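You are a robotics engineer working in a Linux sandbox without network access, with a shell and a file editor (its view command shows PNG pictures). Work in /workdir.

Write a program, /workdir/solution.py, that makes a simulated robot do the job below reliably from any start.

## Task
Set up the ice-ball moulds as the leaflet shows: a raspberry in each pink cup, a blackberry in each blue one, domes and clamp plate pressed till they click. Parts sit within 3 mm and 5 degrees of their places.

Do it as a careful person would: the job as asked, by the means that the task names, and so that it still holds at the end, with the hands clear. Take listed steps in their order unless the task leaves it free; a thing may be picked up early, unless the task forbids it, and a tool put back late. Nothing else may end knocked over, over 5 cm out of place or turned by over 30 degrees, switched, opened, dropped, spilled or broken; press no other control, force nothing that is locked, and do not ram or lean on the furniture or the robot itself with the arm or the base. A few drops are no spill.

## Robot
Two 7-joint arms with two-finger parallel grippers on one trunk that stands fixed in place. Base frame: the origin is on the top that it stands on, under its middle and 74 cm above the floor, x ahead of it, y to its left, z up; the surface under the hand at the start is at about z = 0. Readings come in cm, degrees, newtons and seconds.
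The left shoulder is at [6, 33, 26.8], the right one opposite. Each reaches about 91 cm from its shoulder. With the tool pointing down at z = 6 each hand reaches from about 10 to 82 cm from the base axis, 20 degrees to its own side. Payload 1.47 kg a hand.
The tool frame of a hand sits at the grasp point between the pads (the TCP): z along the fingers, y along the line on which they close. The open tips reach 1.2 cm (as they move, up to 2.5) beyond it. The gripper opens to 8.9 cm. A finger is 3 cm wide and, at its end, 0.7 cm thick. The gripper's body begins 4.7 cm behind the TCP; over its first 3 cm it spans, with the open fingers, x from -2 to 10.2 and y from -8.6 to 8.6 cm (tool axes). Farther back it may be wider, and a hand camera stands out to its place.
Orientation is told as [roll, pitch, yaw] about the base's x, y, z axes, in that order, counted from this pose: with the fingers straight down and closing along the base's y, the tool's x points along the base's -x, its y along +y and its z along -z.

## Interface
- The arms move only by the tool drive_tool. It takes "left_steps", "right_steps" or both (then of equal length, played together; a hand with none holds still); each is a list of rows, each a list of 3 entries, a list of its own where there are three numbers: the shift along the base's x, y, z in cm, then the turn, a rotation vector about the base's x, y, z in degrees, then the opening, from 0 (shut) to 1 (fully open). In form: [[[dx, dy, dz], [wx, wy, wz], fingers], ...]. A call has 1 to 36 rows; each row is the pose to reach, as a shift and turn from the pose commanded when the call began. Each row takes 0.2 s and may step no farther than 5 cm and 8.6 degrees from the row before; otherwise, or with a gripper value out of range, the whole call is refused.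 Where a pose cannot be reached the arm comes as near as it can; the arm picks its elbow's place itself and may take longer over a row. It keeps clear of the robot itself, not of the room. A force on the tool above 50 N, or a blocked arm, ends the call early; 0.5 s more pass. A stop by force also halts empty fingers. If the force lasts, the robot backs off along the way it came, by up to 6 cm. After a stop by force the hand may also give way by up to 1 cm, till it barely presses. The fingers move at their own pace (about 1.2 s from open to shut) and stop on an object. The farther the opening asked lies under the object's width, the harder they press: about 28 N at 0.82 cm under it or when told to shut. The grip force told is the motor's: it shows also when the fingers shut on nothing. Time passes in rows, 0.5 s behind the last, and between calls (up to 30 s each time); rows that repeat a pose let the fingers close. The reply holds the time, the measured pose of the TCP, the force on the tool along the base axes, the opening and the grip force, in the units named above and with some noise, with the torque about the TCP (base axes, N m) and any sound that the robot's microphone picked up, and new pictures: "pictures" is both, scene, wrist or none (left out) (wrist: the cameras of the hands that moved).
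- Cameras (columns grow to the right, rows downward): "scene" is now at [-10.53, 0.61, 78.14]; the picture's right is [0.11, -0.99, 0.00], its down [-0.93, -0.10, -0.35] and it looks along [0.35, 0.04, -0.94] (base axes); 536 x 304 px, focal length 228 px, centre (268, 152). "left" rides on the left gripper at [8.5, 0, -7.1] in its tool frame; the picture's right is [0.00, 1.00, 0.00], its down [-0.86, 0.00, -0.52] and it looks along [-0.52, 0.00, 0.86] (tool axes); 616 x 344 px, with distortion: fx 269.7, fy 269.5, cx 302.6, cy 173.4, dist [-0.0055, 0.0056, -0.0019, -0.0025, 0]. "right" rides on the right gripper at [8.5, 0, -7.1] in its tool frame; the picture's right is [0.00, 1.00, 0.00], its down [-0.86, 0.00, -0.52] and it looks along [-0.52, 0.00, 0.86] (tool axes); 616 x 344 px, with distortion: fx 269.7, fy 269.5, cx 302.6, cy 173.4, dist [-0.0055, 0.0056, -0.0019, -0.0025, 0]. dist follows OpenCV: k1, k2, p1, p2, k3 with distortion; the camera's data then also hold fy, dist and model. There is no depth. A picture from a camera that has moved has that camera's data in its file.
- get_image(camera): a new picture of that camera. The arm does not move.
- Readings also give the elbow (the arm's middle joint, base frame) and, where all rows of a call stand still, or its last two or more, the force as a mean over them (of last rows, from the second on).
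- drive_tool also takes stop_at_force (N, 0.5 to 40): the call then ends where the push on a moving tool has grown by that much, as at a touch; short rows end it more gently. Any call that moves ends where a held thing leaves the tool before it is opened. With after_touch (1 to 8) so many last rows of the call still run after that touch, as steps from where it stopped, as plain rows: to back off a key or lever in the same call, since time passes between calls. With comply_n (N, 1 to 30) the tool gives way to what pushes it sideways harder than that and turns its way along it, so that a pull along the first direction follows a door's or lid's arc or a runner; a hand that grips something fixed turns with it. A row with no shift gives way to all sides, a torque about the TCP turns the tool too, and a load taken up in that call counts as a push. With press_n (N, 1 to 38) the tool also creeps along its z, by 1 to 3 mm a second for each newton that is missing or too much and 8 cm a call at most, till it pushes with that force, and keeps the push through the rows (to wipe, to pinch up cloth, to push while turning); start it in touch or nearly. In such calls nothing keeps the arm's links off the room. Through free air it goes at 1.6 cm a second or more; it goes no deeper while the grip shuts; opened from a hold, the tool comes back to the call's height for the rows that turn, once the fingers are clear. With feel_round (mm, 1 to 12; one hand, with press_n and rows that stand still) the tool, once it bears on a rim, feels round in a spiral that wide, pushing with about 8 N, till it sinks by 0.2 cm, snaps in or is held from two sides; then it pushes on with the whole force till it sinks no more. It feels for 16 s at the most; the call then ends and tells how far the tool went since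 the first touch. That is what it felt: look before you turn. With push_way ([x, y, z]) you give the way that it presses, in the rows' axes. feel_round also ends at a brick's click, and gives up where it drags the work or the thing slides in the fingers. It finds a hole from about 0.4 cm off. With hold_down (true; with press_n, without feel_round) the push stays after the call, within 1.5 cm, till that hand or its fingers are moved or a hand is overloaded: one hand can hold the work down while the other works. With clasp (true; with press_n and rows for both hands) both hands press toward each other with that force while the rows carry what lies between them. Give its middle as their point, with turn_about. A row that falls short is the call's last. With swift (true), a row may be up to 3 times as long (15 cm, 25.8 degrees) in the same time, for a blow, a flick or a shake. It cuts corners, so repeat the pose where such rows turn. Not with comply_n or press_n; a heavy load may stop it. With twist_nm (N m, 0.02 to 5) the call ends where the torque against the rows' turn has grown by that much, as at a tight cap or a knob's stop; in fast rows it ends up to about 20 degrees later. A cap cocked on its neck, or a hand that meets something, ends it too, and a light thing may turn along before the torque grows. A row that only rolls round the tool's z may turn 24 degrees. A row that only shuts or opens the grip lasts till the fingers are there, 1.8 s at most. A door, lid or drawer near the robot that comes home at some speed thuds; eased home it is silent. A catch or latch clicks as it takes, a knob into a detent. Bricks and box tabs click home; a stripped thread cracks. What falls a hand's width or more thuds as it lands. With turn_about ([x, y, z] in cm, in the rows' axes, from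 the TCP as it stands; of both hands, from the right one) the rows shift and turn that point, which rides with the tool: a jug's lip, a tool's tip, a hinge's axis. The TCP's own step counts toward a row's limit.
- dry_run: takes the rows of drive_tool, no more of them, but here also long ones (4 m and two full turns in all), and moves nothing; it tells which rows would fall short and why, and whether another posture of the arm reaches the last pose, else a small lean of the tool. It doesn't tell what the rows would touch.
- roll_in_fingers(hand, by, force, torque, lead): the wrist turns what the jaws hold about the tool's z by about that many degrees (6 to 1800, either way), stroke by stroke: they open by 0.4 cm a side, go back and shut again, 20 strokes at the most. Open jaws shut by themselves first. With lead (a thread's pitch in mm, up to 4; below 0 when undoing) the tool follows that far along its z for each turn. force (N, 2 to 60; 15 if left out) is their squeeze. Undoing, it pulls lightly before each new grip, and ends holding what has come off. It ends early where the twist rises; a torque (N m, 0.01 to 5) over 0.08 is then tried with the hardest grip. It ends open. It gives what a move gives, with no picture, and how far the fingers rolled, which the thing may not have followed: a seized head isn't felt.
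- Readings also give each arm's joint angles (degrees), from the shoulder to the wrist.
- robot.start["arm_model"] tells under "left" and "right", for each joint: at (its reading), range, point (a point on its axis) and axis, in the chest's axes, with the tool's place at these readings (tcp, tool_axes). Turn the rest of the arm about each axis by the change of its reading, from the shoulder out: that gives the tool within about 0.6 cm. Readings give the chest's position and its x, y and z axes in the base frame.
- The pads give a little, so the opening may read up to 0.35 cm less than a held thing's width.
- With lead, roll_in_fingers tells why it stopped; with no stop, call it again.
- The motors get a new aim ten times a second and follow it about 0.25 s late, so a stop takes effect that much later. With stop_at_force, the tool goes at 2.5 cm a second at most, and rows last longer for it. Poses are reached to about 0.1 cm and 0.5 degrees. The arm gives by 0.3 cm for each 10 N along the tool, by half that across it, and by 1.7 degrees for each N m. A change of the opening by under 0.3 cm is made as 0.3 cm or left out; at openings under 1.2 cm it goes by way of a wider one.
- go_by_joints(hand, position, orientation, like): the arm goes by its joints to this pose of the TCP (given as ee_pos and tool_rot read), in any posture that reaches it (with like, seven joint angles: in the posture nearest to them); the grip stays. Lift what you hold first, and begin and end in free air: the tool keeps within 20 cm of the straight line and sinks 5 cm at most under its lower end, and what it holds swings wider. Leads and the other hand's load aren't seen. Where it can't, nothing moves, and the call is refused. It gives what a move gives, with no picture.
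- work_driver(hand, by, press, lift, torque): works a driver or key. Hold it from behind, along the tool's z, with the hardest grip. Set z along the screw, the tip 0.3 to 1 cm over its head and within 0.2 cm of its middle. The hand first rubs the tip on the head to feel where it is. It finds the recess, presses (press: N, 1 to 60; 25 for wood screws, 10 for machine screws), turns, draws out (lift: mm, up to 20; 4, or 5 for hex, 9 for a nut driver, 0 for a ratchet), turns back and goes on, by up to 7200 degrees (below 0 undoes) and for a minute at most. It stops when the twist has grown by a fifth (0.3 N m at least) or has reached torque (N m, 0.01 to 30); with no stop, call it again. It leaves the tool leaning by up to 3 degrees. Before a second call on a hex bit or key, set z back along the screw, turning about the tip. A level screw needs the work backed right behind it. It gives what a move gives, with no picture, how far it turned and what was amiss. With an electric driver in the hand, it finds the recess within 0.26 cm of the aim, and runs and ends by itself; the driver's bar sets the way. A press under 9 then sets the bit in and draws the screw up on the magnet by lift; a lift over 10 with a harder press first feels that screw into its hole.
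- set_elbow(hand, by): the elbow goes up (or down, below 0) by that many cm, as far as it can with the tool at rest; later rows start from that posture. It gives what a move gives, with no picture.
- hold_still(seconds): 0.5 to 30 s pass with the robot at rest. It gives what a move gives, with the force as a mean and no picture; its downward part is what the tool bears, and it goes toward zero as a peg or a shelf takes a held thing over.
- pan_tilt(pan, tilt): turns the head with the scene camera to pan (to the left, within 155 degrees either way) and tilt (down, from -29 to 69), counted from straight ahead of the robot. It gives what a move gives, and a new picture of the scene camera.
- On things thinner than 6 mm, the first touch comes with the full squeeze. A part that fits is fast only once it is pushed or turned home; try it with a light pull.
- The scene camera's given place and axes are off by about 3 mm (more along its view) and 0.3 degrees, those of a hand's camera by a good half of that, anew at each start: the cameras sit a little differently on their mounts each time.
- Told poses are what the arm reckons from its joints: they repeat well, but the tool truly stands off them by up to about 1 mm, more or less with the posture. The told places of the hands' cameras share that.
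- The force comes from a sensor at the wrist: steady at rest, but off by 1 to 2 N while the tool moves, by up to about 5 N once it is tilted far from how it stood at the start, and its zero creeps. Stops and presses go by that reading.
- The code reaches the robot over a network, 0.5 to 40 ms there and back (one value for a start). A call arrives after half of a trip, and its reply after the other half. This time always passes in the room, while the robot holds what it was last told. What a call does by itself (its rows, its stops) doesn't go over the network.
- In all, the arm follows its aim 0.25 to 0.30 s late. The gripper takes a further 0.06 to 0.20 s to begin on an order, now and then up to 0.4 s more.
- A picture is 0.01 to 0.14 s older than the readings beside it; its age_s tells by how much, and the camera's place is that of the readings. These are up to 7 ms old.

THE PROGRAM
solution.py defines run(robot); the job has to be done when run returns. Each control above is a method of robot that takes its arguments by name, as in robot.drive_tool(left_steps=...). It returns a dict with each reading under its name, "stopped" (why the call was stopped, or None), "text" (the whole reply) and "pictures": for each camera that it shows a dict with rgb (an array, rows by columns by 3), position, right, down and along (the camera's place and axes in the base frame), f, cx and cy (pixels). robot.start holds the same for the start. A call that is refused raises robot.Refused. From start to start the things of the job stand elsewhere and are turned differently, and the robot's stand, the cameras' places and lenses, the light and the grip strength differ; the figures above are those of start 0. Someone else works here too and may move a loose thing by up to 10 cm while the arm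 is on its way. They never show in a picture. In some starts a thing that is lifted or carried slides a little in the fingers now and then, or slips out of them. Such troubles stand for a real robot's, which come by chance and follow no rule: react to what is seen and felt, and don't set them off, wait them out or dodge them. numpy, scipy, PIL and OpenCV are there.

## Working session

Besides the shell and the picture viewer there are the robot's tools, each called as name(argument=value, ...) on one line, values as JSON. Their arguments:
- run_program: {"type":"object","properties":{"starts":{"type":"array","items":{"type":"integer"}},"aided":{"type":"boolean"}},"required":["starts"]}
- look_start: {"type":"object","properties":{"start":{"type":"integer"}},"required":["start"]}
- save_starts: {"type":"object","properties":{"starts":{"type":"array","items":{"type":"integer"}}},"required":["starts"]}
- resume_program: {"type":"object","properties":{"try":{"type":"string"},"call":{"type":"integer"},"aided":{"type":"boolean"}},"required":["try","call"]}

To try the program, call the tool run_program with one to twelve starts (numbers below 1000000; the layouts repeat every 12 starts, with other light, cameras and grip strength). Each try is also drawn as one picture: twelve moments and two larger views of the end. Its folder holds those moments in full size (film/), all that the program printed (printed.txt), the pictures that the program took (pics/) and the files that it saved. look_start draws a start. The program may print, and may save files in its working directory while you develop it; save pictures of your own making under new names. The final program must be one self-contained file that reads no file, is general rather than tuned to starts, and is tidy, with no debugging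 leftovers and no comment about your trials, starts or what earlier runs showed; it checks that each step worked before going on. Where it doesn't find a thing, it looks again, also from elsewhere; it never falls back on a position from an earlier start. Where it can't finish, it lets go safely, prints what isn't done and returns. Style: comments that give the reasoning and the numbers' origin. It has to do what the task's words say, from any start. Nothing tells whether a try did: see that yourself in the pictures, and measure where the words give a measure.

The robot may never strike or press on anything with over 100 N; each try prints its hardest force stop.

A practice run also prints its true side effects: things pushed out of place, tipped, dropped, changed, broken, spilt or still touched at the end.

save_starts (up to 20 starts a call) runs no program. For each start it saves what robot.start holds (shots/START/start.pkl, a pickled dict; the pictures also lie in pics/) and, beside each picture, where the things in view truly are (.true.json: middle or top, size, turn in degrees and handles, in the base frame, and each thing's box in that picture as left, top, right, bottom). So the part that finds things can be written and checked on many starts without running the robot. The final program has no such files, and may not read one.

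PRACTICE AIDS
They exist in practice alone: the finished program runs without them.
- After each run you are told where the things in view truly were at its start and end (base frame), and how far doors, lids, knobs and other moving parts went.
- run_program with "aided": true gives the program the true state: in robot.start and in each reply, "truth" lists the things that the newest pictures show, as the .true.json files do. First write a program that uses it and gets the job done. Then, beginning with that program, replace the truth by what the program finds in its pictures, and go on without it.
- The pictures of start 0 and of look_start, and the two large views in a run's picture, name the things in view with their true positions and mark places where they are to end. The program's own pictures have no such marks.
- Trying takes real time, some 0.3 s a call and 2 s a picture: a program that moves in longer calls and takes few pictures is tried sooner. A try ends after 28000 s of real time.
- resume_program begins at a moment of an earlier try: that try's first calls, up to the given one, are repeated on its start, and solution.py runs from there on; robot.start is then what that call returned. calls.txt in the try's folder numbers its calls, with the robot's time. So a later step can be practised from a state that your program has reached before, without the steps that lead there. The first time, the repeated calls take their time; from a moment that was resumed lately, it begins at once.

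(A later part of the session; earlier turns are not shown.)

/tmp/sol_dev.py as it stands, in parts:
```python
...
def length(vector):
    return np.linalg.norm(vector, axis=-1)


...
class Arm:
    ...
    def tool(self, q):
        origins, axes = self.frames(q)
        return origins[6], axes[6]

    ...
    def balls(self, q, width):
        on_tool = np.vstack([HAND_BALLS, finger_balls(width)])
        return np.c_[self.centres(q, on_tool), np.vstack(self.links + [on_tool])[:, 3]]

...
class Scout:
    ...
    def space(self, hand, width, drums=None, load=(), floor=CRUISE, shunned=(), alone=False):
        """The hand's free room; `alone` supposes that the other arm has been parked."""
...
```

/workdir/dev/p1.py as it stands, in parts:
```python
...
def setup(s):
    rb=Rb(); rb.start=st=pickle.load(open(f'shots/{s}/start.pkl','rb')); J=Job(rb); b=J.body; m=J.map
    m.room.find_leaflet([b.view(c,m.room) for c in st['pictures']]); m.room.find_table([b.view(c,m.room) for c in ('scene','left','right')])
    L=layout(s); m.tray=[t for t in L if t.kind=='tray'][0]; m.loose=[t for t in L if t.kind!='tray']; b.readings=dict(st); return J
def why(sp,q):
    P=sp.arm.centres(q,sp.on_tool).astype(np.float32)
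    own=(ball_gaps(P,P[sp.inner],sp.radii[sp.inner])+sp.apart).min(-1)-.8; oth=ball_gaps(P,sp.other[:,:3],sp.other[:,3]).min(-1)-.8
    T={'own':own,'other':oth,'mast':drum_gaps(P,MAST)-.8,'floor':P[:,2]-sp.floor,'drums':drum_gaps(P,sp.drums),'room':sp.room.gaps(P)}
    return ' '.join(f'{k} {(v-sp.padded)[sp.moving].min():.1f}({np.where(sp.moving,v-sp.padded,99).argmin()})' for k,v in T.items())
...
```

```bash
cd /workdir; cat dev/tail.py dev/logs.py dev/fake.py dev/p1.py dev/build.py; cat dev/t7.py; cat dev/mont.py
```

```text
# ---- dev only: logging of calls, truth and fits
import pickle as _pk, time as _tm, traceback as _tb, os as _os
_NAMES={'blue mould cup':'blue cup','pink mould cup':'pink cup','frosted dome':'dome','large blackberry':'blackberry','large raspberry':'raspberry','teal clamp plate':'clamp plate','white mould tray':'tray'}
class _Rec:
    def __init__(s,r): s._r=r; s.start=r.start; s.Refused=r.Refused; s.log=[('start',{},s._slim(r.start))]; s.truth=r.start.get('truth',[]); s.n=0; s.t=0
    def _slim(s,rep):
        rep=dict(rep); rep['pictures']={c:dict(p,rgb=cv2.imencode('.png',p['rgb'])[1]) for c,p in (rep.get('pictures') or {}).items()}; return rep
    def __getattr__(s,name):
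        def call(**kw):
            s.n+=1
            try: rep=getattr(s._r,name)(**kw)
            except s.Refused as e:
                s.log.append((name,kw,str(e))); print(f'   #{s.n} REFUSED',name,str(e)[:200]); raise
            if getattr(s._r,'replay',0) is not True: s.log.append((name,kw,s._slim(rep)))
            s.t=rep.get('time_s',s.t)
            if rep.get('pictures') and 'truth' in rep: s.truth=rep['truth']
            h=kw.get('hand') or ('left' if 'left_steps' in kw else 'right')
            odd=[f'{k}={str(v)[:90]}' for k,v in rep.items() if v and (k in('stopped','heard') or 'reach' in k or 'short' in k)]
            if name=='go_by_joints' and travel(np.array(rep[h+'_joint angles']),np.array(kw['like']))>5: odd.append(f"posture off {np.round(np.array(rep[h+'_joint angles'])-kw['like'])}")
            if odd or 'press_n' in kw: print(f'   #{s.n}',name[:5],kw.get('press_n',''),rep[h+'_ee_pos'],'F',rep[h+'_ft_force'],'w',rep[h+'_gripper_width'],*[o.replace('the force on the tool changed by as much as was asked','touch') for o in odd])
            return rep
        return call
def _err(t):
    c=[x for x in _R.truth if _NAMES.get(x['name'])==t.kind]
    if not c: return ''
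    x=min(c,key=lambda x:length(np.array(x['centre'][:2])-t.place[:2])); mid=t.place+t.axes[:,2]*x['size'][2]/2
    return f"err {np.round(mid-x['centre'],2)}"+(f" yaw {wrapped(t.yaw-x['yaw'],90):.1f}" if t.shape.slab else '')+(f" TILT {x['tilt']}" if x.get('tilt',0)>2 else '')
def _wrap(owner,name,after=None,before=None):
    f=owner[name] if isinstance(owner,dict) else getattr(owner,name)
    def g(*a,**k):
        if before: before(*a,**k)
        r=f(*a,**k)
        if after: after(r,*a,**k)
        return r
    if isinstance(owner,dict): owner[name]=g
    else: setattr(owner,name,g)
_wrap(globals(),'fit',lambda r,v,th,*a:print(f'     #{_R.n} fit {r[0].kind} {r[1]:.2f} s{v.scale(r[0].place):.0f} d{np.round(r[0].place-th[0].place,2)}',_err(r[0]) if r[1]>.3 else '') if r[1]>0 else 0)
_wrap(globals(),'calibrate',lambda r,v,th:print('  mount',len(v),r if r is None else r.round(2)))
_wrap(Job,'choose',lambda r,s,seat:print(f'  #{_R.n} choose',r[0],r[1].place.round(1),f'score {r[1].score:.2f} cost {r[2].cost:.1f} tilt {np.degrees(np.arccos(-r[2].axes[2,2])):.0f}',r[2].posture.round(),_err(r[1])))
_wrap(Job,'bring',before=lambda s,p:print(f'#{_R.n} t={_R.t:.0f} ===',p.kind,p.place))
_wrap(Job,'check_hold',lambda r,s:print(f'     #{_R.n} berry hold',s.body.width(s.hand),s.body.squeeze(s.hand)) if s.held.shape is BERRY else 0)
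_wrap(Scout,'survey',lambda r,s,e:print(f'  #{_R.n} survey done; missing',s.map.missing(),[(t.kind,*t.place[:2].round(1).tolist(),round(float(t.score),2),round(float(t.doubt),1)) for t in s.map.loose]))
_wrap(Space,'route',lambda r,*a:print(f'  #{_R.n} route',r and len(r)) if r is None or len(r)>2 else 0)
_run=run
def run(robot):
    global _R
    _R=_Rec(robot); t=_tm.process_time()
    try: _run(_R)
    except Exception: print(_tb.format_exc())
    finally:
        print(f'END calls {_R.n} t={_R.t:.0f} cpu {_tm.process_time()-t:.0f}')
        if getattr(robot,'replay',0) is not True: _pk.dump(_R.log,open('log.pkl','wb'))
exec(open('dev/t7.py').read().split("if __name__")[0])
def load(run):
    L=pickle.load(open(f'/workdir/runs/{run}/log.pkl','rb')); return L
def full(rep):
    rep=dict(rep); rep['pictures']={c:dict(p,rgb=cv2.imdecode(p['rgb'],1)) for c,p in rep.get('pictures',{}).items()}; return rep
def hand_of(kw): return kw.get('hand') or ('left' if 'left_steps' in kw else 'right')
def show(L,a,b):
    for n in range(a,b+1):
        name,kw,r=L[n]
        if isinstance(r,str): print(n,name,'REFUSED',r); continue
        h=hand_of(kw); rows=kw.get(h+'_steps')
        print(n,name[:5],h[0],f"t{r.get('time_s',0):.1f}",(f'rows {len(rows)} d{np.round(rows[-1][0],2)} ask {rows[-1][2]*8.88:.2f}' if rows else ''),{k:v for k,v in kw.items() if k not in(h+'_steps','hand','like','position','orientation')},'->',r.get(h+'_ee_pos'),'F',r.get(h+'_ft_force'),'w',r.get(h+'_gripper_width'),r.get(h+'_finger_force'),r.get('heard',''),(r.get('stopped') or '')[:70])
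def pics(L,ns,cols=3,scale=1,crop=None):
    ims=[]
    for n in ns:
        for c,p in L[n][2].get('pictures',{}).items():
            im=np.ascontiguousarray(cv2.imdecode(p['rgb'],1)[...,::-1])
            if crop: im=np.ascontiguousarray(im[crop[1]:crop[3],crop[0]:crop[2]])
            cv2.putText(im,f'{n}{c[0]}',(4,14),0,0.5,(0,255,255),1); ims.append(im)
    mont(ims,'view/a.png',cols,scale)
def truth_things(rep):
    return [(t,Thing(NAMES[t['name']],np.r_[t['centre'][:2],t['centre'][2]-t['size'][2]/2],rz(t['yaw']))) for t in rep.get('truth',[]) if t['name'] in NAMES]
if __name__=='__main__' and len(sys.argv)>2:
    L=load(sys.argv[1])
    if sys.argv[2]=='show': show(L,int(sys.argv[3]),int(sys.argv[4]))
    if sys.argv[2]=='pics': pics(L,[int(a) for a in sys.argv[5:]],int(sys.argv[3]),float(sys.argv[4]))
"""kinematic stand-in for planner tests: no pictures; the map is filled from truth"""
exec(open('dev/t7.py').read().split("if __name__")[0])
def layout(s):
    tr={}
    for k in range(s,32,12):
        for c in ('scene','left','right'):
            for t in json.load(open(f'shots/{k}/pics/000_{c}.true.json'))['things']: tr[t['name'],tuple(np.round(t['centre']))]=t
    return [Thing(NAMES[t['name']],np.r_[t['centre'][:2],t['foot_top_z'][0]],rz(t['yaw'])) for t in tr.values() if t['name'] in NAMES]
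for s in map(int,sys.argv[1:]):
    rb=Rb(); rb.start=st=pickle.load(open(f'shots/{s}/start.pkl','rb')); J=Job(rb); b=J.body; m=J.map; t0=time.time()
    m.room.find_leaflet([b.view(c,m.room) for c in st['pictures']]); m.room.find_table([b.view(c,m.room) for c in ('scene','left','right')])
    L=layout(s); m.tray=[t for t in L if t.kind=='tray'][0]; m.loose=[t for t in L if t.kind!='tray']
    b.readings=dict(st); segs=[0]
    def swing(h,q): b.readings[h+'_joint angles']=q; segs[0]+=1; return True
    b.swing=swing; print('start',s,'missing',m.missing())
    for h in HANDS: J.park(h)
    print('  park',[b.joints(h)[0] for h in HANDS],segs,'lookouts',[len(J.lookouts(h,m.room.grid(3,1.5).reshape(-1,3))) for h in HANDS],round(time.time()-t0,1)); out=[]
    for part in STEPS:
        if not m.of_kind(part.kind): m.laid.append(part); continue
        t0=time.time(); segs[0]=0
        try:
            seat=m.seated(part); h,th,g=J.choose(seat); J.hand=h; b.mounts[h][0]=1e-3; J.take(h); b.readings[h+'_gripper_width']=th.shape.gape; J.go(h,g.posture); n=segs[0]
            m.loose.remove(th); held=in_frame(th,g.place,g.axes); se=J.settings(h,held,seat,g.posture)[0]
            sh=[(*c.place[:2],2.2,0,99) for c in m.stack() if th.shape is BERRY and c.shape is CUP and length((c.place-seat.place)[:2])>2]
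            J.go(h,se.posture,load=load_balls(held),shunned=sh)
            out.append(f"{part.kind[:5]} {h[0]} t{np.degrees(np.arccos(-g.axes[2,2])):.0f} c{g.cost:.1f}/{se.cost:.1f} n{n}/{segs[0]-n} {time.time()-t0:.0f}s")
        except Trouble as e: out.append(f'!!{e}')
        m.laid.append(part)
    print('  ',' | '.join(out))
exec(open('dev/fake.py').read().split("for s in map")[0])
def setup(s):
    rb=Rb(); rb.start=st=pickle.load(open(f'shots/{s}/start.pkl','rb')); J=Job(rb); b=J.body; m=J.map
    m.room.find_leaflet([b.view(c,m.room) for c in st['pictures']]); m.room.find_table([b.view(c,m.room) for c in ('scene','left','right')])
    L=layout(s); m.tray=[t for t in L if t.kind=='tray'][0]; m.loose=[t for t in L if t.kind!='tray']; b.readings=dict(st); return J
def why(sp,q):
    P=sp.arm.centres(q,sp.on_tool).astype(np.float32)
    own=(ball_gaps(P,P[sp.inner],sp.radii[sp.inner])+sp.apart).min(-1)-.8; oth=ball_gaps(P,sp.other[:,:3],sp.other[:,3]).min(-1)-.8
    T={'own':own,'other':oth,'mast':drum_gaps(P,MAST)-.8,'floor':P[:,2]-sp.floor,'drums':drum_gaps(P,sp.drums),'room':sp.room.gaps(P)}
    return ' '.join(f'{k} {(v-sp.padded)[sp.moving].min():.1f}({np.where(sp.moving,v-sp.padded,99).argmin()})' for k,v in T.items())
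if __name__=='__main__':
  for s in range(12):
    J=setup(s); b=J.body
    print(s,'table',heading(J.map.room.table[1][:,0]).round())
    for h in HANDS:
        sp=J.space(h,8.88,floor=12); p=J.park_posture(h)
        print('  ',h,b.pose(h)[0],b.joints(h),why(sp,b.joints(h)),'\n       park',p[0],b.arms[h].tool(p)[0].round(),why(sp,p))
"""build.py [tail]: src/*.py -> solution.py (with dev/<tail>.py appended for dev runs)"""
import glob,sys
def source(): return ''.join(open(f).read() for f in sorted(glob.glob('/workdir/src/*.py'))).rstrip()+'\n'
def module(tail=None):
    import types
    s=source()+(open(f'/workdir/dev/{tail}.py').read() if tail else '')
    open('/tmp/sol_dev.py','w').write(s)
    m=types.ModuleType('sol'); sys.modules['sol']=m; exec(compile(s,'/tmp/sol_dev.py','exec'),m.__dict__); return m
if __name__=='__main__':
    s=source()+''.join('\n\n'+open(f'/workdir/dev/{t}.py').read() for t in sys.argv[1:])
    compile(s,'solution.py','exec'); open('/workdir/solution.py','w').write(s); print(len(s.splitlines()),'lines')
import sys,pickle,time,json; sys.path.insert(0,'dev')
import build; S=build.module(); globals().update({k:v for k,v in S.__dict__.items() if k[0]!='_'})
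from mont import mont
NAMES={'blue mould cup':'blue cup','pink mould cup':'pink cup','frosted dome':'dome','large blackberry':'blackberry','large raspberry':'raspberry','teal clamp plate':'clamp plate','white mould tray':'tray'}
class Rb: pass
def overlay(v,things,sc=1.5):
    im=cv2.resize(np.uint8(v.rgb[...,::-1]),None,fx=sc,fy=sc,interpolation=cv2.INTER_CUBIC)
    P,_=visible_edges(v,things)
    for u in v.project(P[v.shows(P)]): cv2.circle(im,tuple(np.int32((u+.5)*sc)),1,(0,255,0),-1)
    return im
if __name__=='__main__':
  S.TRAY_SURE=0.3; out=[]
  for s in range(32):
    rb=Rb(); rb.start=st=pickle.load(open(f'shots/{s}/start.pkl','rb')); b=Body(rb); m=Map()
    m.room.find_leaflet([b.view(c,m.room) for c in st['pictures']]); V=[b.view(c,m.room) for c in ('scene','left','right')]; m.room.find_table(V)
    tr={(t['name'],tuple(t['centre'])):t for c in ('scene','left','right') for t in json.load(open(f'shots/{s}/pics/000_{c}.true.json'))['things']}.values()
    T=[t for t in tr if 'tray' in t['name']][0]; line=[]
    for v in V:
        for g in candidates(v,m.room,'tray'):
            t,sh=m.fit_tray(v,g,2.,9); line.append('%.2f/%.2f e%.1f,%.0f'%(g.score,sh,length(t.place[:2]-T['centre'][:2]),wrapped(t.yaw-T['yaw'],90)))
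        line.append('|')
    print(s,*line)
import sys,cv2,numpy as np,os
def mont(files,out,cols=3,scale=1,crop=None):
    ims=[]
    for f in files:
        i=cv2.imread(f) if isinstance(f,str) else f
        if crop: i=i[crop[1]:crop[3],crop[0]:crop[2]]
        i=cv2.resize(i,None,fx=scale,fy=scale,interpolation=cv2.INTER_CUBIC if scale>1 else cv2.INTER_AREA)
        if isinstance(f,str): cv2.putText(i,os.path.basename(f)[:-4],(4,14),0,0.5,(0,255,255),1)
        ims.append(i)
    H=max(i.shape[0] for i in ims);W=max(i.shape[1] for i in ims)
    rows=(len(ims)+cols-1)//cols
    o=np.zeros((H*rows,W*cols,3),np.uint8)
    for k,i in enumerate(ims): o[k//cols*H:k//cols*H+i.shape[0],k%cols*W:k%cols*W+i.shape[1]]=i
    cv2.imwrite(out,o)
if __name__=='__main__':
    import glob
    d=sys.argv[1]; cols=int(sys.argv[2]); sc=float(sys.argv[3]); crop=None; a=sys.argv[4:]
    if ',' in a[0]: crop=[int(v) for v in a[0].split(',')]; a=a[1:]
    fs=[]
    for n in a: fs+=sorted(glob.glob(f'{d}/{n}*.png'))
    mont(fs,'view/a.png',cols,sc,crop)
```

```bash
cd /workdir; ls runs/010_start4 runs/010_start4/film | head -50; cat runs/010_start4/printed.txt | head -150
```

```text
runs/010_start4:
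calls.txt
film
film.png
log.pkl
pics
printed.txt
solution.py

runs/010_start4/film:
00_0s.png
01_16s.png
02_49s.png
03_76s.png
04_102s.png
05_134s.png
06_188s.png
07_236s.png
08_298s.png
09_373s.png
10_514s.png
11_597s.png
     #2 fit tray 0.88 s2 d[-0.1  -0.06  0.  ] err [0.2  0.07 0.05] yaw 0.3
     #2 fit tray 0.78 s3 d[ 0.05 -0.5   0.  ] err [ 0.26 -0.43  0.05] yaw 0.5
     #2 fit tray 1.00 s7 d[-0.63  0.64  0.  ] err [-0.37  0.21  0.05] yaw 0.3
     #2 fit tray 0.86 s2 d[ 0.57 -0.05  0.  ] err [0.2  0.16 0.05] yaw 0.5
   #4 go_by  [52.53, -40.14, 38.27] F [0.1, 0.0, -0.1] w 8.88 posture off [ 5.  0. -5.  0.  0. -0. -0.]
     #7 fit tray 0.88 s2 d[ 0.51 -0.26  0.  ] err [ 0.14 -0.05  0.05] yaw 0.3
     #7 fit tray 0.88 s2 d[0.59 0.07 0.  ] err [0.22 0.28 0.05] yaw 0.4
     #8 fit tray 0.88 s2 d[ 0.61 -0.05  0.  ] err [0.24 0.16 0.05] yaw 0.5
  #8 survey done; missing [] [('pink cup', 28.5, 65.8, 0.9, 0.6), ('blue cup', 12.0, 45.9, 0.86, 0.6), ('blue cup', 35.0, 30.4, 0.84, 0.9), ('raspberry', 23.5, 53.6, 0.76, 0.6), ('raspberry', 23.9, 48.4, 0.76, 0.7), ('blackberry', 29.0, 48.9, 0.81, 0.7), ('blackberry', 28.5, 54.1, 0.81, 0.7), ('dome', 41.5, -1.7, 0.77, 0.5), ('raspberry', 39.2, 45.6, 0.5, 1.8), ('clamp plate', 36.7, -24.1, 0.74, 1.6), ('pink cup', 39.9, 48.3, 0.88, 2.4), ('dome', 21.9, -17.7, 0.82, 1.4), ('dome', 12.7, -20.6, 0.8, 1.4), ('dome', 23.6, -2.2, 0.59, 1.4)]
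#8 t=18 === pink cup [4.3 4.3 0.4]
  #8 choose left [28.5 65.8  0. ] score 0.90 cost 0.2 tilt 0 [-56.  -5.  -0. 141.  -0.  44.   4.] err [ 0.27 -0.25  0.  ]
     #11 fit tray 0.21 s13 d[-0.34 -0.72  0.  ] 
     #13 fit tray 0.20 s9 d[-0.06 -0.62  0.  ] 
     #13 fit tray 0.98 s9 d[-0.03  0.01  0.  ] err [0.1  0.13 0.05] yaw 0.1
     #15 fit tray 0.73 s13 d[-0.33  0.05  0.  ] err [-0.24  0.17  0.05] yaw 0.1
     #17 fit tray 0.87 s12 d[-0.07 -0.22  0.  ] err [-0.3  -0.05  0.05] yaw -0.1
     #17 fit tray 0.98 s9 d[0.4  0.17 0.  ] err [0.1  0.13 0.05] yaw 0.1
     #17 fit tray 0.68 s13 d[0.07 0.27 0.  ] err [-0.23  0.22  0.05] yaw -0.0
     #17 fit tray 0.87 s12 d[0. 0. 0.] err [-0.3  -0.05  0.05] yaw -0.1
  mount 3 [ 0.19 -0.23  0.02 -0.09 -0.03  0.25]
     #20 fit pink cup 0.74 s13 d[ 0.02 -0.07  0.  ] err [ 0.01 -0.01  0.  ]
     #23 fit pink cup 0.52 s20 d[0.13 0.09 0.  ] err [0.14 0.08 0.  ]
   grip 4.859999999999999 5.81 23.0
     #25 fit pink cup 0.41 s20 d[-0.11  0.    0.  ] err [0.03 0.18 0.  ]
     #28 fit pink cup 0.43 s20 d[-0.14 -0.07  0.  ] err [-0.01 -0.21 -0.01]
     #28 fit tray 0.83 s11 d[0.26 0.03 0.  ] err [-0.04 -0.02  0.05] yaw -0.3
     #31 fit pink cup 0.48 s20 d[-0.06  0.05  0.  ] err [-0.02 -0.08 -0.  ]
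     #31 fit tray 0.92 s14 d[0.   0.01 0.  ] err [-0.04 -0.01  0.05] yaw -0.3
   #33 drive  [26.47, 11.3, 3.82] F [0.0, 0.2, 0.0] w 5.81 stopped=stopped in row 5 (left hand): touch; the c
     #37 fit tray 0.85 s11 d[-0.01 -0.    0.  ] err [-0.05 -0.01  0.05] yaw -0.2
#37 t=66 === blue cup [-4.3  4.3  0.4]
  #37 choose right [34.5 31.2  0. ] score 0.88 cost 0.6 tilt 0 [66. 57. -0. 47.  0. 76.  6.] err [0.06 0.09 0.  ]
   #41 go_by  [52.03, -31.39, 26.85] F [-0.2, -0.5, -0.4] w 8.88 posture off [-5.  0.  5. -0. -0.  0.  0.]
     #43 fit tray 0.62 s13 d[-0.21  0.18  0.  ] err [-0.26  0.17  0.05] yaw -0.3
     #45 fit tray 0.84 s9 d[ 0.14 -0.04  0.  ] err [-0.11  0.12  0.05] yaw -0.0
   #46 go_by  [20.09, 14.06, 12.25] F [0.1, -0.6, 0.0] w 8.88 posture off [-6.  0.  6. -0. -2.  0.  1.]
     #47 fit tray 0.42 s13 d[ 0.17 -0.12  0.  ] err [-0.09  0.05  0.05] yaw -0.1
     #47 fit tray 0.42 s13 d[ 0.09 -0.1   0.  ] err [-0.07 -0.02  0.05] yaw 0.3
     #49 fit tray 0.68 s12 d[ 0.03 -0.22  0.  ] err [-0.23 -0.05  0.05] yaw -0.4
     #49 fit tray 0.61 s13 d[-0.03  0.2   0.  ] err [-0.26  0.15  0.05] yaw -0.3
     #49 fit tray 0.84 s9 d[0.11 0.17 0.  ] err [-0.11  0.12  0.05] yaw -0.0
     #49 fit tray 0.68 s12 d[0.01 0.   0.  ] err [-0.22 -0.04  0.05] yaw -0.4
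  mount 3 [-0.04 -0.01  0.22 -0.05 -0.16 -0.1 ]
     #52 fit tray 0.75 s8 d[-0.04 -0.03  0.  ] err [-0.26 -0.08  0.05] yaw -0.0
     #52 fit blue cup 0.71 s13 d[0.05 0.11 0.  ] err [-0.16  0.14  0.  ]
     #55 fit blue cup 0.60 s20 d[0.09 0.02 0.  ] err [-0.07  0.15  0.  ]
   grip 4.859999999999999 5.81 23.1
     #57 fit blue cup 0.59 s20 d[-0.17  0.11  0.  ] err [-0.14  0.17 -0.  ]
     #60 fit blue cup 0.34 s20 d[-0.1   0.06  0.  ] err [-0.28  0.18  0.05]
     #60 fit tray 0.81 s11 d[-0.01  0.06  0.  ] err [-0.27 -0.01  0.05] yaw 0.0
     #63 fit blue cup 0.47 s20 d[ 0.09 -0.18  0.  ] err [-0.23 -0.02  0.04]
     #63 fit tray 0.56 s15 d[-0.07 -0.01  0.  ] err [-0.35 -0.02  0.05] yaw 0.1
   #65 drive  [26.43, 20.0, 3.82] F [0.2, -0.6, 0.3] w 5.81 stopped=stopped in row 5 (right hand): touch; the 
     #69 fit tray 0.64 s11 d[0.09 0.04 0.  ] err [-0.26  0.01  0.05] yaw 0.5
#69 t=118 === pink cup [-4.3 -4.3  0.4]
  #69 choose left [39.5 47.8  0. ] score 0.90 cost 1.5 tilt 15 [-25.   4.   0. 127.   1.  64.   4.] err [-0.11 -0.02  0.  ]
   #70 go_by  [54.44, -31.58, 27.94] F [-0.1, -0.2, -0.4] w 8.88 posture off [ 4.  0. -4.  0. -0. -0. -0.]
   #73 go_by  [41.7, 48.99, 12.99] F [0.2, -0.3, -0.1] w 7.49 posture off [-5. -0.  5.  0. -0. -0.  1.]
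     #74 fit tray 0.86 s5 d[-0.1  -0.25  0.  ] err [-0.36 -0.24  0.05] yaw -0.3
     #74 fit pink cup 0.82 s12 d[0.1 0.  0. ] err [0.01 0.   0.  ]
     #77 fit pink cup 0.55 s21 d[0.16 0.1  0.  ] err [0.17 0.1  0.  ]
   grip 4.859999999999999 5.81 23.4
     #79 fit pink cup 0.63 s21 d[ 0.04 -0.08  0.  ] err [ 0.21  0.12 -0.  ]
     #82 fit pink cup 0.47 s21 d[-0.04  0.02  0.  ] err [ 0.08 -0.11 -0.02]
     #82 fit tray 0.79 s15 d[ 0.08 -0.04  0.  ] err [-0.17 -0.03  0.05] yaw -0.3
     #85 fit pink cup 0.40 s20 d[-0.11  0.11  0.  ] err [-0.04 -0.08  0.04]
     #85 fit tray 0.57 s24 d[-0.01  0.09  0.  ] err [-0.18  0.06  0.05] yaw 0.2
   #87 drive  [17.89, 20.09, 4.5] F [-0.1, -0.3, -0.6] w 5.81 stopped=stopped in row 5 (left hand): touch; the c
     #89 fit pink cup 0.41 s21 d[ 0.08 -0.06  0.  ] err [ 0.06 -0.11 -0.01]
     #89 fit tray 0.55 s24 d[ 0.   -0.07  0.  ] err [-0.18 -0.02  0.05] yaw -0.4
   #91 drive  [17.93, 20.12, 4.16] F [0.0, -0.3, 0.4] w 5.81 stopped=stopped in row 5 (left hand): touch; the c
     #95 fit tray 0.77 s15 d[-0.01 -0.02  0.  ] err [-0.19 -0.03  0.05] yaw -0.3
#95 t=160 === blue cup [ 4.3 -4.3  0.4]
  #95 choose left [12.  45.9  0. ] score 0.86 cost 6.2 tilt 15 [-45. -12.   6. 152. 170. -52. -32.] err [ 0.25 -0.62  0.  ]
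     #100 fit tray 0.55 s7 d[-0.03 -0.09  0.  ] err [-0.22 -0.13  0.05] yaw -0.3
     #100 fit blue cup 0.80 s12 d[ 0.02 -0.01  0.  ] err [-0.11 -0.06  0.  ]
     #103 fit blue cup 0.53 s19 d[-0.05  0.04  0.  ] err [-0.16 -0.03  0.  ]
   grip 4.859999999999999 5.81 24.3
     #105 fit blue cup 0.56 s19 d[-0.01  0.    0.  ] err [-0.17 -0.02  0.  ]
   #110 go_by  [17.68, 11.58, 13.03] F [0.2, -0.3, -0.7] w 5.81 posture off [-7.  0.  6.  0.  1. -0. -1.]
     #111 fit blue cup 0.58 s19 d[-0.01  0.01  0.  ] err [-0.12 -0.11 -0.03]
     #111 fit tray 0.86 s11 d[ 0.11 -0.01  0.  ] err [-0.08 -0.04  0.05] yaw -0.2
     #114 fit blue cup 0.63 s19 d[-0.03 -0.02  0.  ] err [-0.16 -0.04 -0.02]
     #114 fit tray 0.84 s14 d[ 0.09 -0.02  0.  ] err [-0.11 -0.05  0.05] yaw -0.2
   #116 drive  [17.89, 11.48, 4.17] F [0.1, -0.4, 0.6] w 5.81 stopped=stopped in row 5 (left hand): touch; the c
     #120 fit tray 0.70 s11 d[-0.01 -0.03  0.  ] err [-0.12 -0.07  0.05] yaw 0.2
#120 t=204 === raspberry [4.3 4.3 1.1]
  #120 choose left [23.5 53.9  0.4] score 0.80 cost 3.1 tilt 15 [-53. -13.   0. 146.   2.  62.   6.] 
     #125 fit tray 0.80 s5 d[-0.13 -0.38  0.  ] err [-0.25 -0.45  0.05] yaw -0.2
     #125 fit raspberry 0.81 s12 d[ 0.01 -0.03  0.  ] err [-0.08 -0.09 -0.05]
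     #128 fit raspberry 0.81 s21 d[0.07 0.09 0.  ] err [-0.   -0.01 -0.05]
   grip 2.1 2.11 0.1
   grip 2.02 2.09 1.1
   grip 1.94 2.09 2.8
     #133 berry hold 2.09 2.8
     #134 berry hold 2.09 2.4
     #136 berry hold 2.09 2.2
     #136 fit tray 0.62 s11 d[-0.03  0.12  0.  ] err [-0.15  0.04  0.05] yaw -0.2
     #139 berry hold 2.09 2.4
     #139 fit tray 0.64 s13 d[0.01 0.02 0.  ] err [-0.14  0.07  0.05] yaw -0.1
     #140 berry hold 2.09 2.6
     #144 fit tray 0.66 s11 d[ 0.   -0.03  0.  ] err [-0.14  0.04  0.05] yaw -0.2
#144 t=246 === blackberry [-4.3  4.3  1.1]
  #144 choose left [29.2 54.1  0.4] score 0.45 cost 2.0 tilt 15 [-52.  -9.   1. 143.  11.  59.  32.] err [ 0.47 -0.09 -0.05]
     #147 fit tray 0.85 s5 d[-0.13 -0.24  0.  ] err [-0.26 -0.2   0.05] yaw -0.3
     #147 fit blackberry 0.87 s13 d[-0.55  0.05  0.  ] err [-0.08 -0.04 -0.05]
     #150 fit blackberry 0.72 s21 d[0.06 0.11 0.  ] err [-0.02  0.07 -0.05]
   grip 2.1 2.09 0.0
   grip 2.02 1.99 0.9
   grip 1.94 1.97 1.8
     #157 berry hold 1.97 2.7
     #158 berry hold 1.97 2.1
     #160 berry hold 1.97 2.7
     #160 fit tray 0.61 s12 d[-0.01 -0.06  0.  ] err [-0.15 -0.03  0.05] yaw -0.2
     #163 berry hold 1.97 2.0
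     #163 fit tray 0.56 s14 d[-0.01  0.    0.  ] err [-0.16 -0.03  0.05] yaw -0.3
     #164 berry hold 1.97 2.4
     #168 fit tray 0.64 s12 d[ 0.01 -0.    0.  ] err [-0.14 -0.03  0.05] yaw -0.0
#168 t=287 === raspberry [-4.3 -4.3  1.1]
  #168 choose left [23.7 48.5  0.4] score 0.88 cost 2.2 tilt 15 [-38. -21.  -0. 153.  -2.  63.  -7.] err [-2.63 36.9  -0.65] TILT 86
     #171 fit tray 0.75 s6 d[-0.13 -0.09  0.  ] err [-0.28 -0.12  0.05] yaw 0.6
     #171 fit raspberry 0.81 s13 d[-0.04 -0.01  0.  ] err [-0.02 -0.05 -0.05]
     #174 fit raspberry 0.69 s21 d[0.04 0.02 0.  ] err [ 0.02 -0.03 -0.05]
   grip 2.1 2.09 0.1
   grip 2.02 1.99 0.9
   grip 1.94 1.99 2.0
     #179 berry hold 1.99 2.0
     #180 berry hold 1.99 2.0
     #182 berry hold 1.99 1.7
     #182 fit tray 0.71 s15 d[-0.04  0.01  0.  ] err [-0.19 -0.02  0.05] yaw -0.5
     #185 berry hold 1.99 1.3
     #185 fit tray 0.45 s22 d[0.1  0.08 0.  ] err [-0.09  0.06  0.05] yaw 0.9
raspberry: the tray is not to be seen under the hand
     #185 berry hold 1.99 1.3
  #186 route None
raspberry: no free way was found for the left arm
     #186 berry hold 1.99 1.5
  #186 route None
raspberry: no free way was found for the left arm
     #186 berry hold 1.99 1.5
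  #186 route None
raspberry: no free way was found for the left arm
     #186 berry hold 1.99 1.5
  #186 route None
raspberry: no free way was found for the left arm
     #186 berry hold 1.99 1.5
     #188 berry hold 1.99 1.6
     #188 fit tray 0.73 s15 d[-0.    0.02  0.  ] err [-0.19 -0.01  0.05] yaw -0.5
     #191 berry hold 1.99 1.8
     #191 fit tray 0.52 s22 d[0.03 0.02 0.  ] err [-0.16  0.02  0.05] yaw 0.0
```

```bash
cd /workdir; python3 dev/p1.py
```

```text
0 table -91.0
   left [33.91 41.25 34.28] [-38.9 -38.2  15.2 130.    9.4  87.3 152.7] own 14.6(38) other 24.3(58) mast 13.6(14) floor 19.2(6) drums 16.5(6) room 23.0(49) 
       park -65.0 [21. 65. 39.] own 15.1(35) other 26.9(8) mast 18.4(12) floor 19.2(6) drums 16.9(6) room 34.3(6)
   right [46.26  1.93 29.01] [  32.7   10.8    9.2   93.6   -1.8   75.8 -137.8] own 16.5(35) other 24.3(48) mast 17.3(7) floor 15.5(39) drums 14.9(6) room 9.3(49) 
       park -65.0 [ 21. -65.  39.] own 15.1(35) other 37.0(12) mast 18.4(12) floor 19.2(6) drums 16.9(6) room 9.0(39)
1 table -44.0
   left [46.26 -0.21 25.9 ] [  25.1    9.3   15.6  100.9   -2.7   70.2 -138.7] own 16.9(35) other 28.4(38) mast 17.2(7) floor 12.4(49) drums 15.0(6) room 3.9(39) 
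       park -115.0 [-9. 65. 39.] own 15.1(35) other 35.5(15) mast 17.8(15) floor 19.2(6) drums 17.0(6) room 9.2(48)
   right [ 33.33 -50.93  35.67] [-54.9 -30.5  15.6 122.8   7.9  86.8 138.2] own 15.4(35) other 27.8(7) mast 15.6(13) floor 19.2(6) drums 16.8(6) room 41.3(58) 
       park -65.0 [ 21. -65.  39.] own 15.1(35) other 28.0(7) mast 18.4(12) floor 19.2(6) drums 17.0(6) room 35.2(38)
2 table -90.0
   left [36.05 29.04 34.19] [  47.2  -39.9  -26.8  128.2  -16.8   88.6 -153.6] own 14.3(38) other 12.9(58) mast 18.9(6) floor 19.2(6) drums 14.7(6) room 28.3(49) 
       park -65.0 [21. 65. 39.] own 15.1(35) other 27.7(8) mast 18.4(12) floor 19.2(6) drums 17.0(6) room 42.2(6)
   right [46.23  1.23 35.21] [  30.8   10.6   11.    83.8   -2.1   85.7 -138.2] own 15.5(35) other 12.9(48) mast 17.3(7) floor 19.2(6) drums 14.9(6) room 15.4(49) 
       park -65.0 [ 21. -65.  39.] own 15.1(35) other 44.4(8) mast 18.5(12) floor 19.2(6) drums 17.0(6) room 9.1(39)
3 table -45.0
   left [49.2  -1.96 26.47] [  26.2   16.1   15.    91.2   -4.3   73.3 -138.1] own 16.7(35) other 25.2(58) mast 17.1(7) floor 13.0(49) drums 15.0(6) room 6.8(39) 
       park -110.0 [-6. 67. 39.] own 15.1(35) other 31.5(15) mast 17.8(15) floor 19.2(6) drums 17.0(6) room 8.1(48)
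   right [ 34.72 -40.62  33.91] [-53.9 -41.   26.1 129.4  16.8  88.7 146. ] own 14.9(38) other 25.2(48) mast 10.6(14) floor 19.2(6) drums 16.8(6) room 41.4(39) 
       park -65.0 [ 21. -65.  39.] own 15.1(35) other 28.8(7) mast 18.4(12) floor 19.2(6) drums 17.0(6) room 34.2(38)
4 table -90.0
   left [ 6.84 73.03 35.66] [-87.  -14.9  -1.6 111.3  -0.4  83.6  91.6] own 15.7(35) other 22.0(8) mast 21.2(15) floor 19.2(6) drums 17.1(6) room 36.9(6) 
       park -65.0 [21. 65. 39.] own 15.1(35) other 21.5(7) mast 18.4(12) floor 19.2(6) drums 16.9(6) room 37.2(6)
   right [45.33  9.12 28.85] [  43.6   20.     4.3   81.1   -1.4   78.9 -132.2] own 16.2(35) other 22.6(38) mast 17.2(7) floor 15.5(49) drums 14.7(6) room 11.3(49) 
       park -65.0 [ 21. -65.  39.] own 15.1(35) other 41.6(12) mast 18.4(12) floor 19.2(6) drums 16.9(6) room 9.1(39)
5 table -45.0
   left [45.76 -6.59 22.53] [  33.4   18.1   13.3   94.7   -4.4   67.8 -132.2] own 17.1(35) other 22.7(58) mast 17.1(7) floor 9.1(49) drums 14.9(6) room 7.8(39) 
       park -110.0 [-6. 67. 39.] own 15.1(35) other 38.7(15) mast 17.8(15) floor 19.2(6) drums 17.0(6) room 7.9(48)
   right [ 43.09 -47.36  25.06] [-66.9 -19.6  40.9 127.9  13.9  67.9 147. ] own 15.0(21) other 22.7(48) mast 19.3(12) floor 11.6(49) drums 17.0(6) room 35.6(58) 
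       park -65.0 [ 21. -65.  39.] own 15.1(35) other 23.2(7) mast 18.4(12) floor 19.2(6) drums 17.0(6) room 33.7(38)
6 table -135.0
   left [37.94 51.62 31.07] [-44.  -21.8  11.4 124.4   4.3  77.  145.7] own 16.4(35) other 20.8(7) mast 18.9(8) floor 17.7(51) drums 16.5(6) room 40.8(49) 
       park -65.0 [21. 65. 39.] own 15.1(35) other 19.9(8) mast 18.4(12) floor 19.2(6) drums 16.9(6) room 44.8(6)
   right [38.94  4.5  31.06] [  43.     3.8    5.9   98.8   -0.5   77.4 -131. ] own 16.3(35) other 21.4(38) mast 18.1(7) floor 17.7(41) drums 14.7(6) room 16.6(49) 
       park -110.0 [ -6. -67.  39.] own 15.1(35) other 39.5(12) mast 17.9(15) floor 19.2(6) drums 17.0(6) room 8.3(58)
7 table -90.0
   left [46.23 -1.33 26.99] [  30.1   10.2   11.4   97.8   -2.1   72.1 -138.1] own 16.8(35) other 28.1(38) mast 17.3(7) floor 13.5(41) drums 14.9(6) room 5.8(36) 
       park -65.0 [21. 65. 39.] own 15.1(35) other 40.2(12) mast 18.4(12) floor 19.2(6) drums 17.0(6) room 44.6(6)
   right [ 42.26 -50.59  24.88] [-73.3 -18.9  42.7 127.3  13.9  67.4 142.3] own 15.0(21) other 27.5(8) mast 19.7(12) floor 11.5(51) drums 17.0(6) room 20.7(39) 
       park -65.0 [ 21. -65.  39.] own 15.1(35) other 27.2(7) mast 18.4(12) floor 19.2(6) drums 17.0(6) room 15.8(38)
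8 table -135.0
   left [38.7  51.09 33.95] [-47.1 -21.2  14.8 118.9   5.4  81.7 146.1] own 15.9(37) other 22.4(7) mast 19.2(9) floor 19.2(6) drums 16.7(6) room 41.8(49) 
       park -65.0 [21. 65. 39.] own 15.1(35) other 21.8(7) mast 18.4(12) floor 19.2(6) drums 17.0(6) room 42.2(6)
   right [45.5   8.38 26.56] [  42.7   19.1    4.5   86.2   -1.6   74.8 -132.7] own 16.6(35) other 23.0(38) mast 17.2(7) floor 13.1(41) drums 14.7(6) room 9.1(49) 
       park -110.0 [ -6. -67.  39.] own 15.1(35) other 39.7(12) mast 17.8(15) floor 19.2(6) drums 17.0(6) room 8.4(58)
9 table -46.0
   left [46.18  2.86 27.56] [  24.4    4.8   13.   103.4   -1.2   71.8 -142.3] own 16.8(35) other 21.3(58) mast 17.3(7) floor 14.2(41) drums 15.0(6) room 1.0(39) 
       park -105.0 [-3. 68. 39.] own 15.1(35) other 47.0(11) mast 18.0(15) floor 19.2(6) drums 17.0(6) room 7.5(48)
   right [ 33.42 -31.99  35.51] [  58.8  -51.7  -32.2  128.1  -25.1   98.1 -146. ] own 13.1(38) other 21.3(48) mast 19.9(6) floor 19.2(6) drums 14.6(6) room 36.4(39) 
       park -65.0 [ 21. -65.  39.] own 15.1(35) other 30.3(8) mast 18.4(12) floor 19.2(6) drums 16.7(6) room 22.7(38)
10 table -90.0
   left [52.44 -0.35 25.31] [  16.9   20.5   23.    88.1   -8.2   73.2 -139. ] own 16.7(35) other 24.2(58) mast 17.4(7) floor 11.8(49) drums 15.2(6) room 11.2(49) 
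       park -65.0 [21. 65. 39.] own 15.1(35) other 35.2(13) mast 18.4(12) floor 19.2(6) drums 16.9(6) room 49.9(48)
   right [ 43.37 -40.98  30.77] [-68.2 -28.9  44.9 122.   20.3  80.  149.2] own 16.0(37) other 24.2(48) mast 15.8(13) floor 17.3(51) drums 17.0(6) room 16.5(36) 
       park -65.0 [ 21. -65.  39.] own 15.1(35) other 32.2(7) mast 18.4(12) floor 19.2(6) drums 16.9(6) room 15.7(48)
11 table -135.0
   left [38.82 45.38 33.31] [-47.  -27.   20.5 123.5   9.2  82.  150.2] own 15.7(37) other 27.3(58) mast 17.3(13) floor 19.2(6) drums 16.7(6) room 42.7(6) 
       park -65.0 [21. 65. 39.] own 15.1(35) other 27.9(8) mast 18.4(12) floor 19.2(6) drums 17.0(6) room 43.4(6)
   right [46.28  0.65 32.07] [  28.2    9.3   12.9   90.7   -2.1   80.3 -138.7] own 16.1(35) other 27.3(48) mast 17.3(7) floor 18.6(39) drums 15.0(6) room 8.3(49) 
       park -110.0 [ -6. -67.  39.] own 15.1(35) other 37.5(15) mast 17.9(15) floor 19.2(6) drums 17.0(6) room 8.3(58)
```

```bash
cd /workdir; python3 dev/logs.py 010_start4 pics 3 0.8 25 28 31 128 136 139 150 160 163; python3 dev/logs.py 010_start4 show 120 144 | cut -c1-220
```

```text
120 drive l t204.4 rows 1 d[0. 0. 0.] ask 8.88 {'pictures': 'wrist'} -> [17.66, 11.57, 13.08] F [-0.1, -0.3, -0.1] w 8.83 0.1  
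121 drive l t207.4 rows 1 d[0. 0. 0.] ask 3.70 {} -> [17.66, 11.57, 13.08] F [0.0, -0.3, -0.1] w 3.72 0.0  
122 go_by l t209.1  {} -> [42.65, 10.27, 18.86] F [0.3, 0.3, 0.3] w 3.72 0.2  
123 go_by l t211.5  {} -> [53.57, 41.4, 23.7] F [-0.1, 0.6, 0.2] w 3.72 0.1  
124 go_by l t213.7  {} -> [24.83, 56.12, 13.15] F [0.4, 0.0, 0.2] w 3.72 0.1  
125 drive l t215.3 rows 1 d[0. 0. 0.] ask 3.70 {'pictures': 'wrist'} -> [24.81, 56.19, 13.14] F [0.3, 0.2, 0.0] w 3.72 0.1  
126 drive l t216.4 rows 1 d[-0.05 -0.17  0.01] ask 3.70 {} -> [24.72, 56.0, 13.14] F [0.2, 0.1, -0.1] w 3.72 0.1  
127 drive l t221.2 rows 20 d[-1.2  -2.14 -9.29] ask 3.70 {'stop_at_force': 4.0} -> [23.53, 53.86, 3.86] F [-0.1, -0.2, -0.1] w 3.72 0.2  
128 drive l t222.0 rows 1 d[0. 0. 0.] ask 3.70 {'pictures': 'wrist'} -> [23.54, 53.9, 3.89] F [-0.1, -0.1, -0.2] w 3.72 0.1  
129 drive l t223.8 rows 4 d[0. 0. 0.] ask 2.10 {} -> [23.54, 53.9, 3.89] F [0.1, -0.1, -0.2] w 2.11 0.1  
130 drive l t225.1 rows 2 d[0. 0. 0.] ask 2.70 {} -> [23.54, 53.9, 3.88] F [0.0, -0.1, -0.2] w 2.71 0.1  
131 drive l t226.6 rows 4 d[0. 0. 0.] ask 2.02 {} -> [23.54, 53.9, 3.88] F [0.1, -0.2, -0.1] w 2.09 1.1  
132 drive l t227.8 rows 2 d[0. 0. 0.] ask 2.62 {} -> [23.54, 53.9, 3.88] F [0.0, -0.1, -0.2] w 2.69 0.1  
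133 drive l t230.0 rows 4 d[0. 0. 0.] ask 1.94 {} -> [23.54, 53.9, 3.87] F [0.1, -0.2, -0.2] w 2.09 2.8  
134 drive l t232.0 rows 7 d[1.18 2.1  9.27] ask 1.94 {} -> [24.71, 55.97, 13.18] F [0.0, -0.2, -0.4] w 2.09 2.4  
135 go_by l t234.8  {} -> [26.34, 11.2, 12.73] F [0.1, 0.0, 0.1] w 2.09 2.5  
136 drive l t235.6 rows 1 d[0. 0. 0.] ask 1.94 {'pictures': 'wrist'} -> [26.38, 11.24, 12.74] F [0.0, 0.0, 0.1] w 2.09 2.2  
137 drive l t236.4 rows 1 d[-0.03  0.05  0.03] ask 1.94 {} -> [26.38, 11.25, 12.82] F [-0.1, 0.0, -0.3] w 2.09 2.2  
138 drive l t239.4 rows 12 d[-0.03  0.04 -5.85] ask 1.94 {'stop_at_force': 4.0} -> [26.36, 11.29, 6.98] F [0.0, -0.1, -0.2] w 2.09 2.1  
139 drive l t240.2 rows 1 d[0. 0. 0.] ask 1.94 {'pictures': 'wrist'} -> [26.35, 11.29, 6.99] F [0.2, -0.1, 0.0] w 2.09 2.4  
140 drive l t241.1 rows 1 d[ 0.01  0.02 -0.02] ask 1.94 {'stop_at_force': 4.0} -> [26.35, 11.29, 6.99] F [0.1, -0.3, 0.1] w 2.09 2.6  
141 drive l t242.7 rows 3 d[0. 0. 0.] ask 2.96 {} -> [26.35, 11.29, 6.99] F [0.0, -0.2, -0.1] w 2.93 0.0  
142 drive l t244.1 rows 4 d[ 0.03 -0.04  5.83] ask 2.96 {} -> [26.39, 11.26, 12.8] F [-0.1, -0.1, -0.1] w 2.93 0.0  
143 drive l t245.7 rows 1 d[0. 0. 0.] ask 8.88 {} -> [26.4, 11.25, 12.79] F [0.0, 0.1, -0.1] w 8.88 0.1  
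144 drive l t246.5 rows 1 d[0. 0. 0.] ask 8.88 {'pictures': 'wrist'} -> [26.4, 11.25, 12.79] F [-0.1, -0.1, -0.1] w 8.88 0.1  
```

View /workdir/view/a.png

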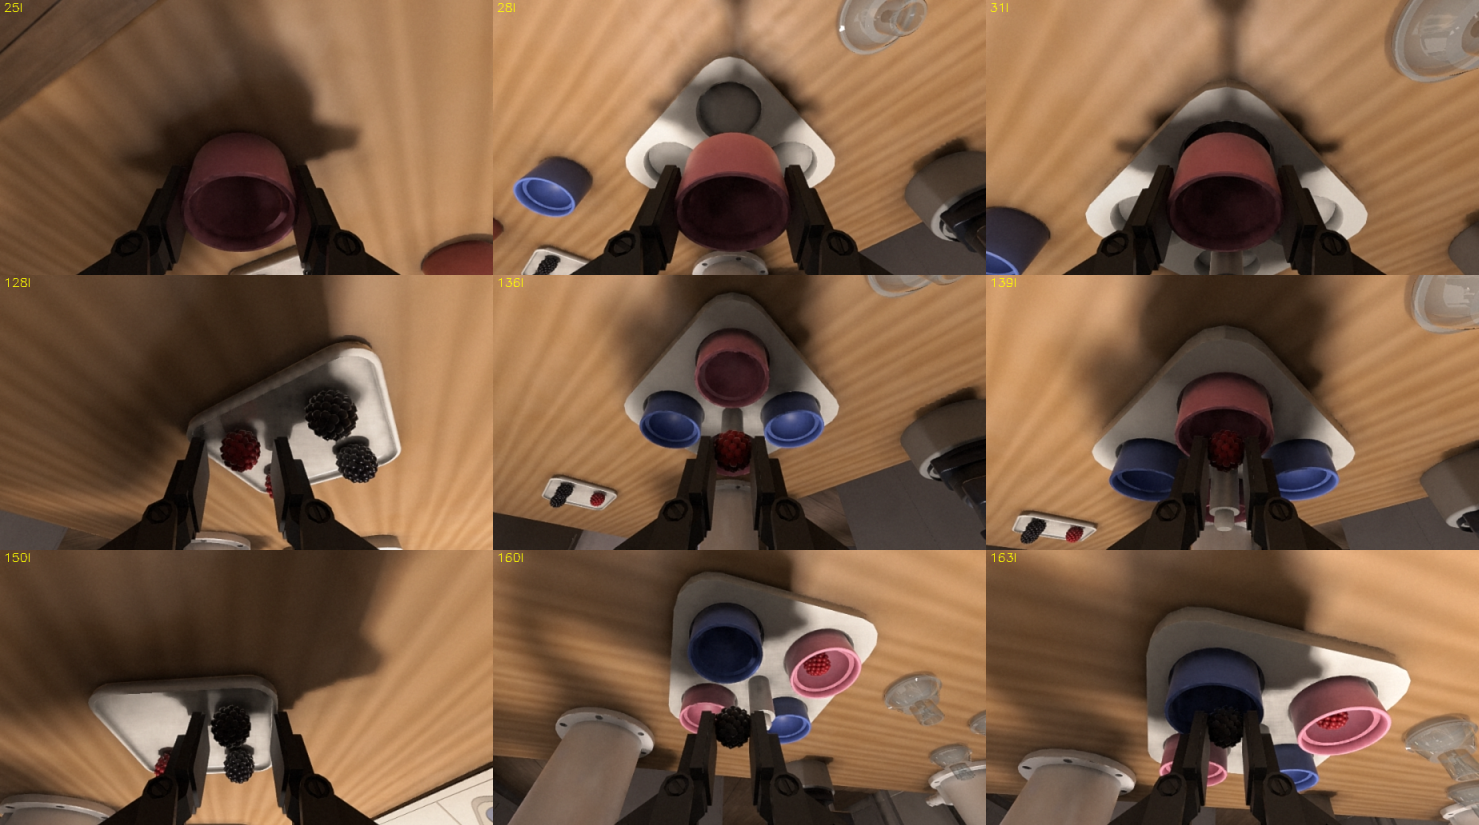

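```bash
cd /workdir; cat > /tmp/t.py <<'E'
exec(open('dev/p1.py').read().split("if __name__=='__main__':\n  for s in range(12)")[0])
J=setup(5); arm=J.body.arms['left']
for q2 in(-30,-40,-50,-60):
  for q4 in (120,130,140,150,160):
    q=np.array([0,q2,0,q4,0,180-q2-q4,0.]); 
    R=[]
    for q7 in (0,90,180):
        q[6]=q7; B=arm.balls(q,8.88); R.append((length(B[:,:2]-arm.shoulder[:2])+B[:,3]).max().round())
    print(q2,q4,q[5],arm.tool(q)[0].round()-arm.shoulder*(1,1,0),R,why(J.space('left',8.88,floor=12),q)[:14])
E
python3 /tmp/t.py
```

```text
-30 120 90.0 [32.  0. 38.] [np.float64(43.0), np.float64(40.0), np.float64(38.0)] own 13.1(38) o
-30 130 80.0 [33.  0. 32.] [np.float64(44.0), np.float64(41.0), np.float64(39.0)] own 15.0(38) o
-30 140 70.0 [32.  0. 26.] [np.float64(44.0), np.float64(41.0), np.float64(38.0)] own 15.2(21) o
-30 150 60.0 [31.  0. 20.] [np.float64(42.0), np.float64(40.0), np.float64(37.0)] own 12.7(21) o
-30 160 50.0 [29.  0. 14.] [np.float64(40.0), np.float64(37.0), np.float64(35.0)] own 10.1(21) o
-40 120 100.0 [25.  0. 42.] [np.float64(37.0), np.float64(34.0), np.float64(31.0)] own 11.0(38) o
-40 130 90.0 [27.  0. 36.] [np.float64(38.0), np.float64(36.0), np.float64(33.0)] own 13.1(38) o
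-40 140 80.0 [28.  0. 30.] [np.float64(39.0), np.float64(37.0), np.float64(34.0)] own 13.0(38) o
-40 150 70.0 [28.  0. 23.] [np.float64(39.0), np.float64(36.0), np.float64(34.0)] own 10.4(38) o
-40 160 60.0 [26.  0. 18.] [np.float64(38.0), np.float64(35.0), np.float64(32.0)] own 8.6(38) ot
-50 120 110.0 [18.  0. 44.] [np.float64(29.0), np.float64(27.0), np.float64(25.0)] own 8.8(38) ot
-50 130 100.0 [21.  0. 39.] [np.float64(32.0), np.float64(30.0), np.float64(27.0)] own 11.0(38) o
-50 140 90.0 [23.  0. 33.] [np.float64(34.0), np.float64(32.0), np.float64(29.0)] own 10.9(38) o
-50 150 80.0 [24.  0. 27.] [np.float64(35.0), np.float64(32.0), np.float64(30.0)] own 7.8(38) ot
-50 160 70.0 [23.  0. 21.] [np.float64(35.0), np.float64(32.0), np.float64(29.0)] own 5.7(38) ot
-60 120 120.0 [11.  0. 45.] [np.float64(29.0), np.float64(29.0), np.float64(29.0)] own 6.5(38) ot
-60 130 110.0 [14.  0. 40.] [np.float64(29.0), np.float64(29.0), np.float64(29.0)] own 8.8(38) ot
-60 140 100.0 [17.  0. 35.] [np.float64(29.0), np.float64(29.0), np.float64(29.0)] own 9.5(38) ot
-60 150 90.0 [19.  0. 29.] [np.float64(31.0), np.float64(29.0), np.float64(29.0)] own 5.7(38) ot
-60 160 80.0 [20.  0. 23.] [np.float64(31.0), np.float64(29.0), np.float64(29.0)] own 2.9(38) ot
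```

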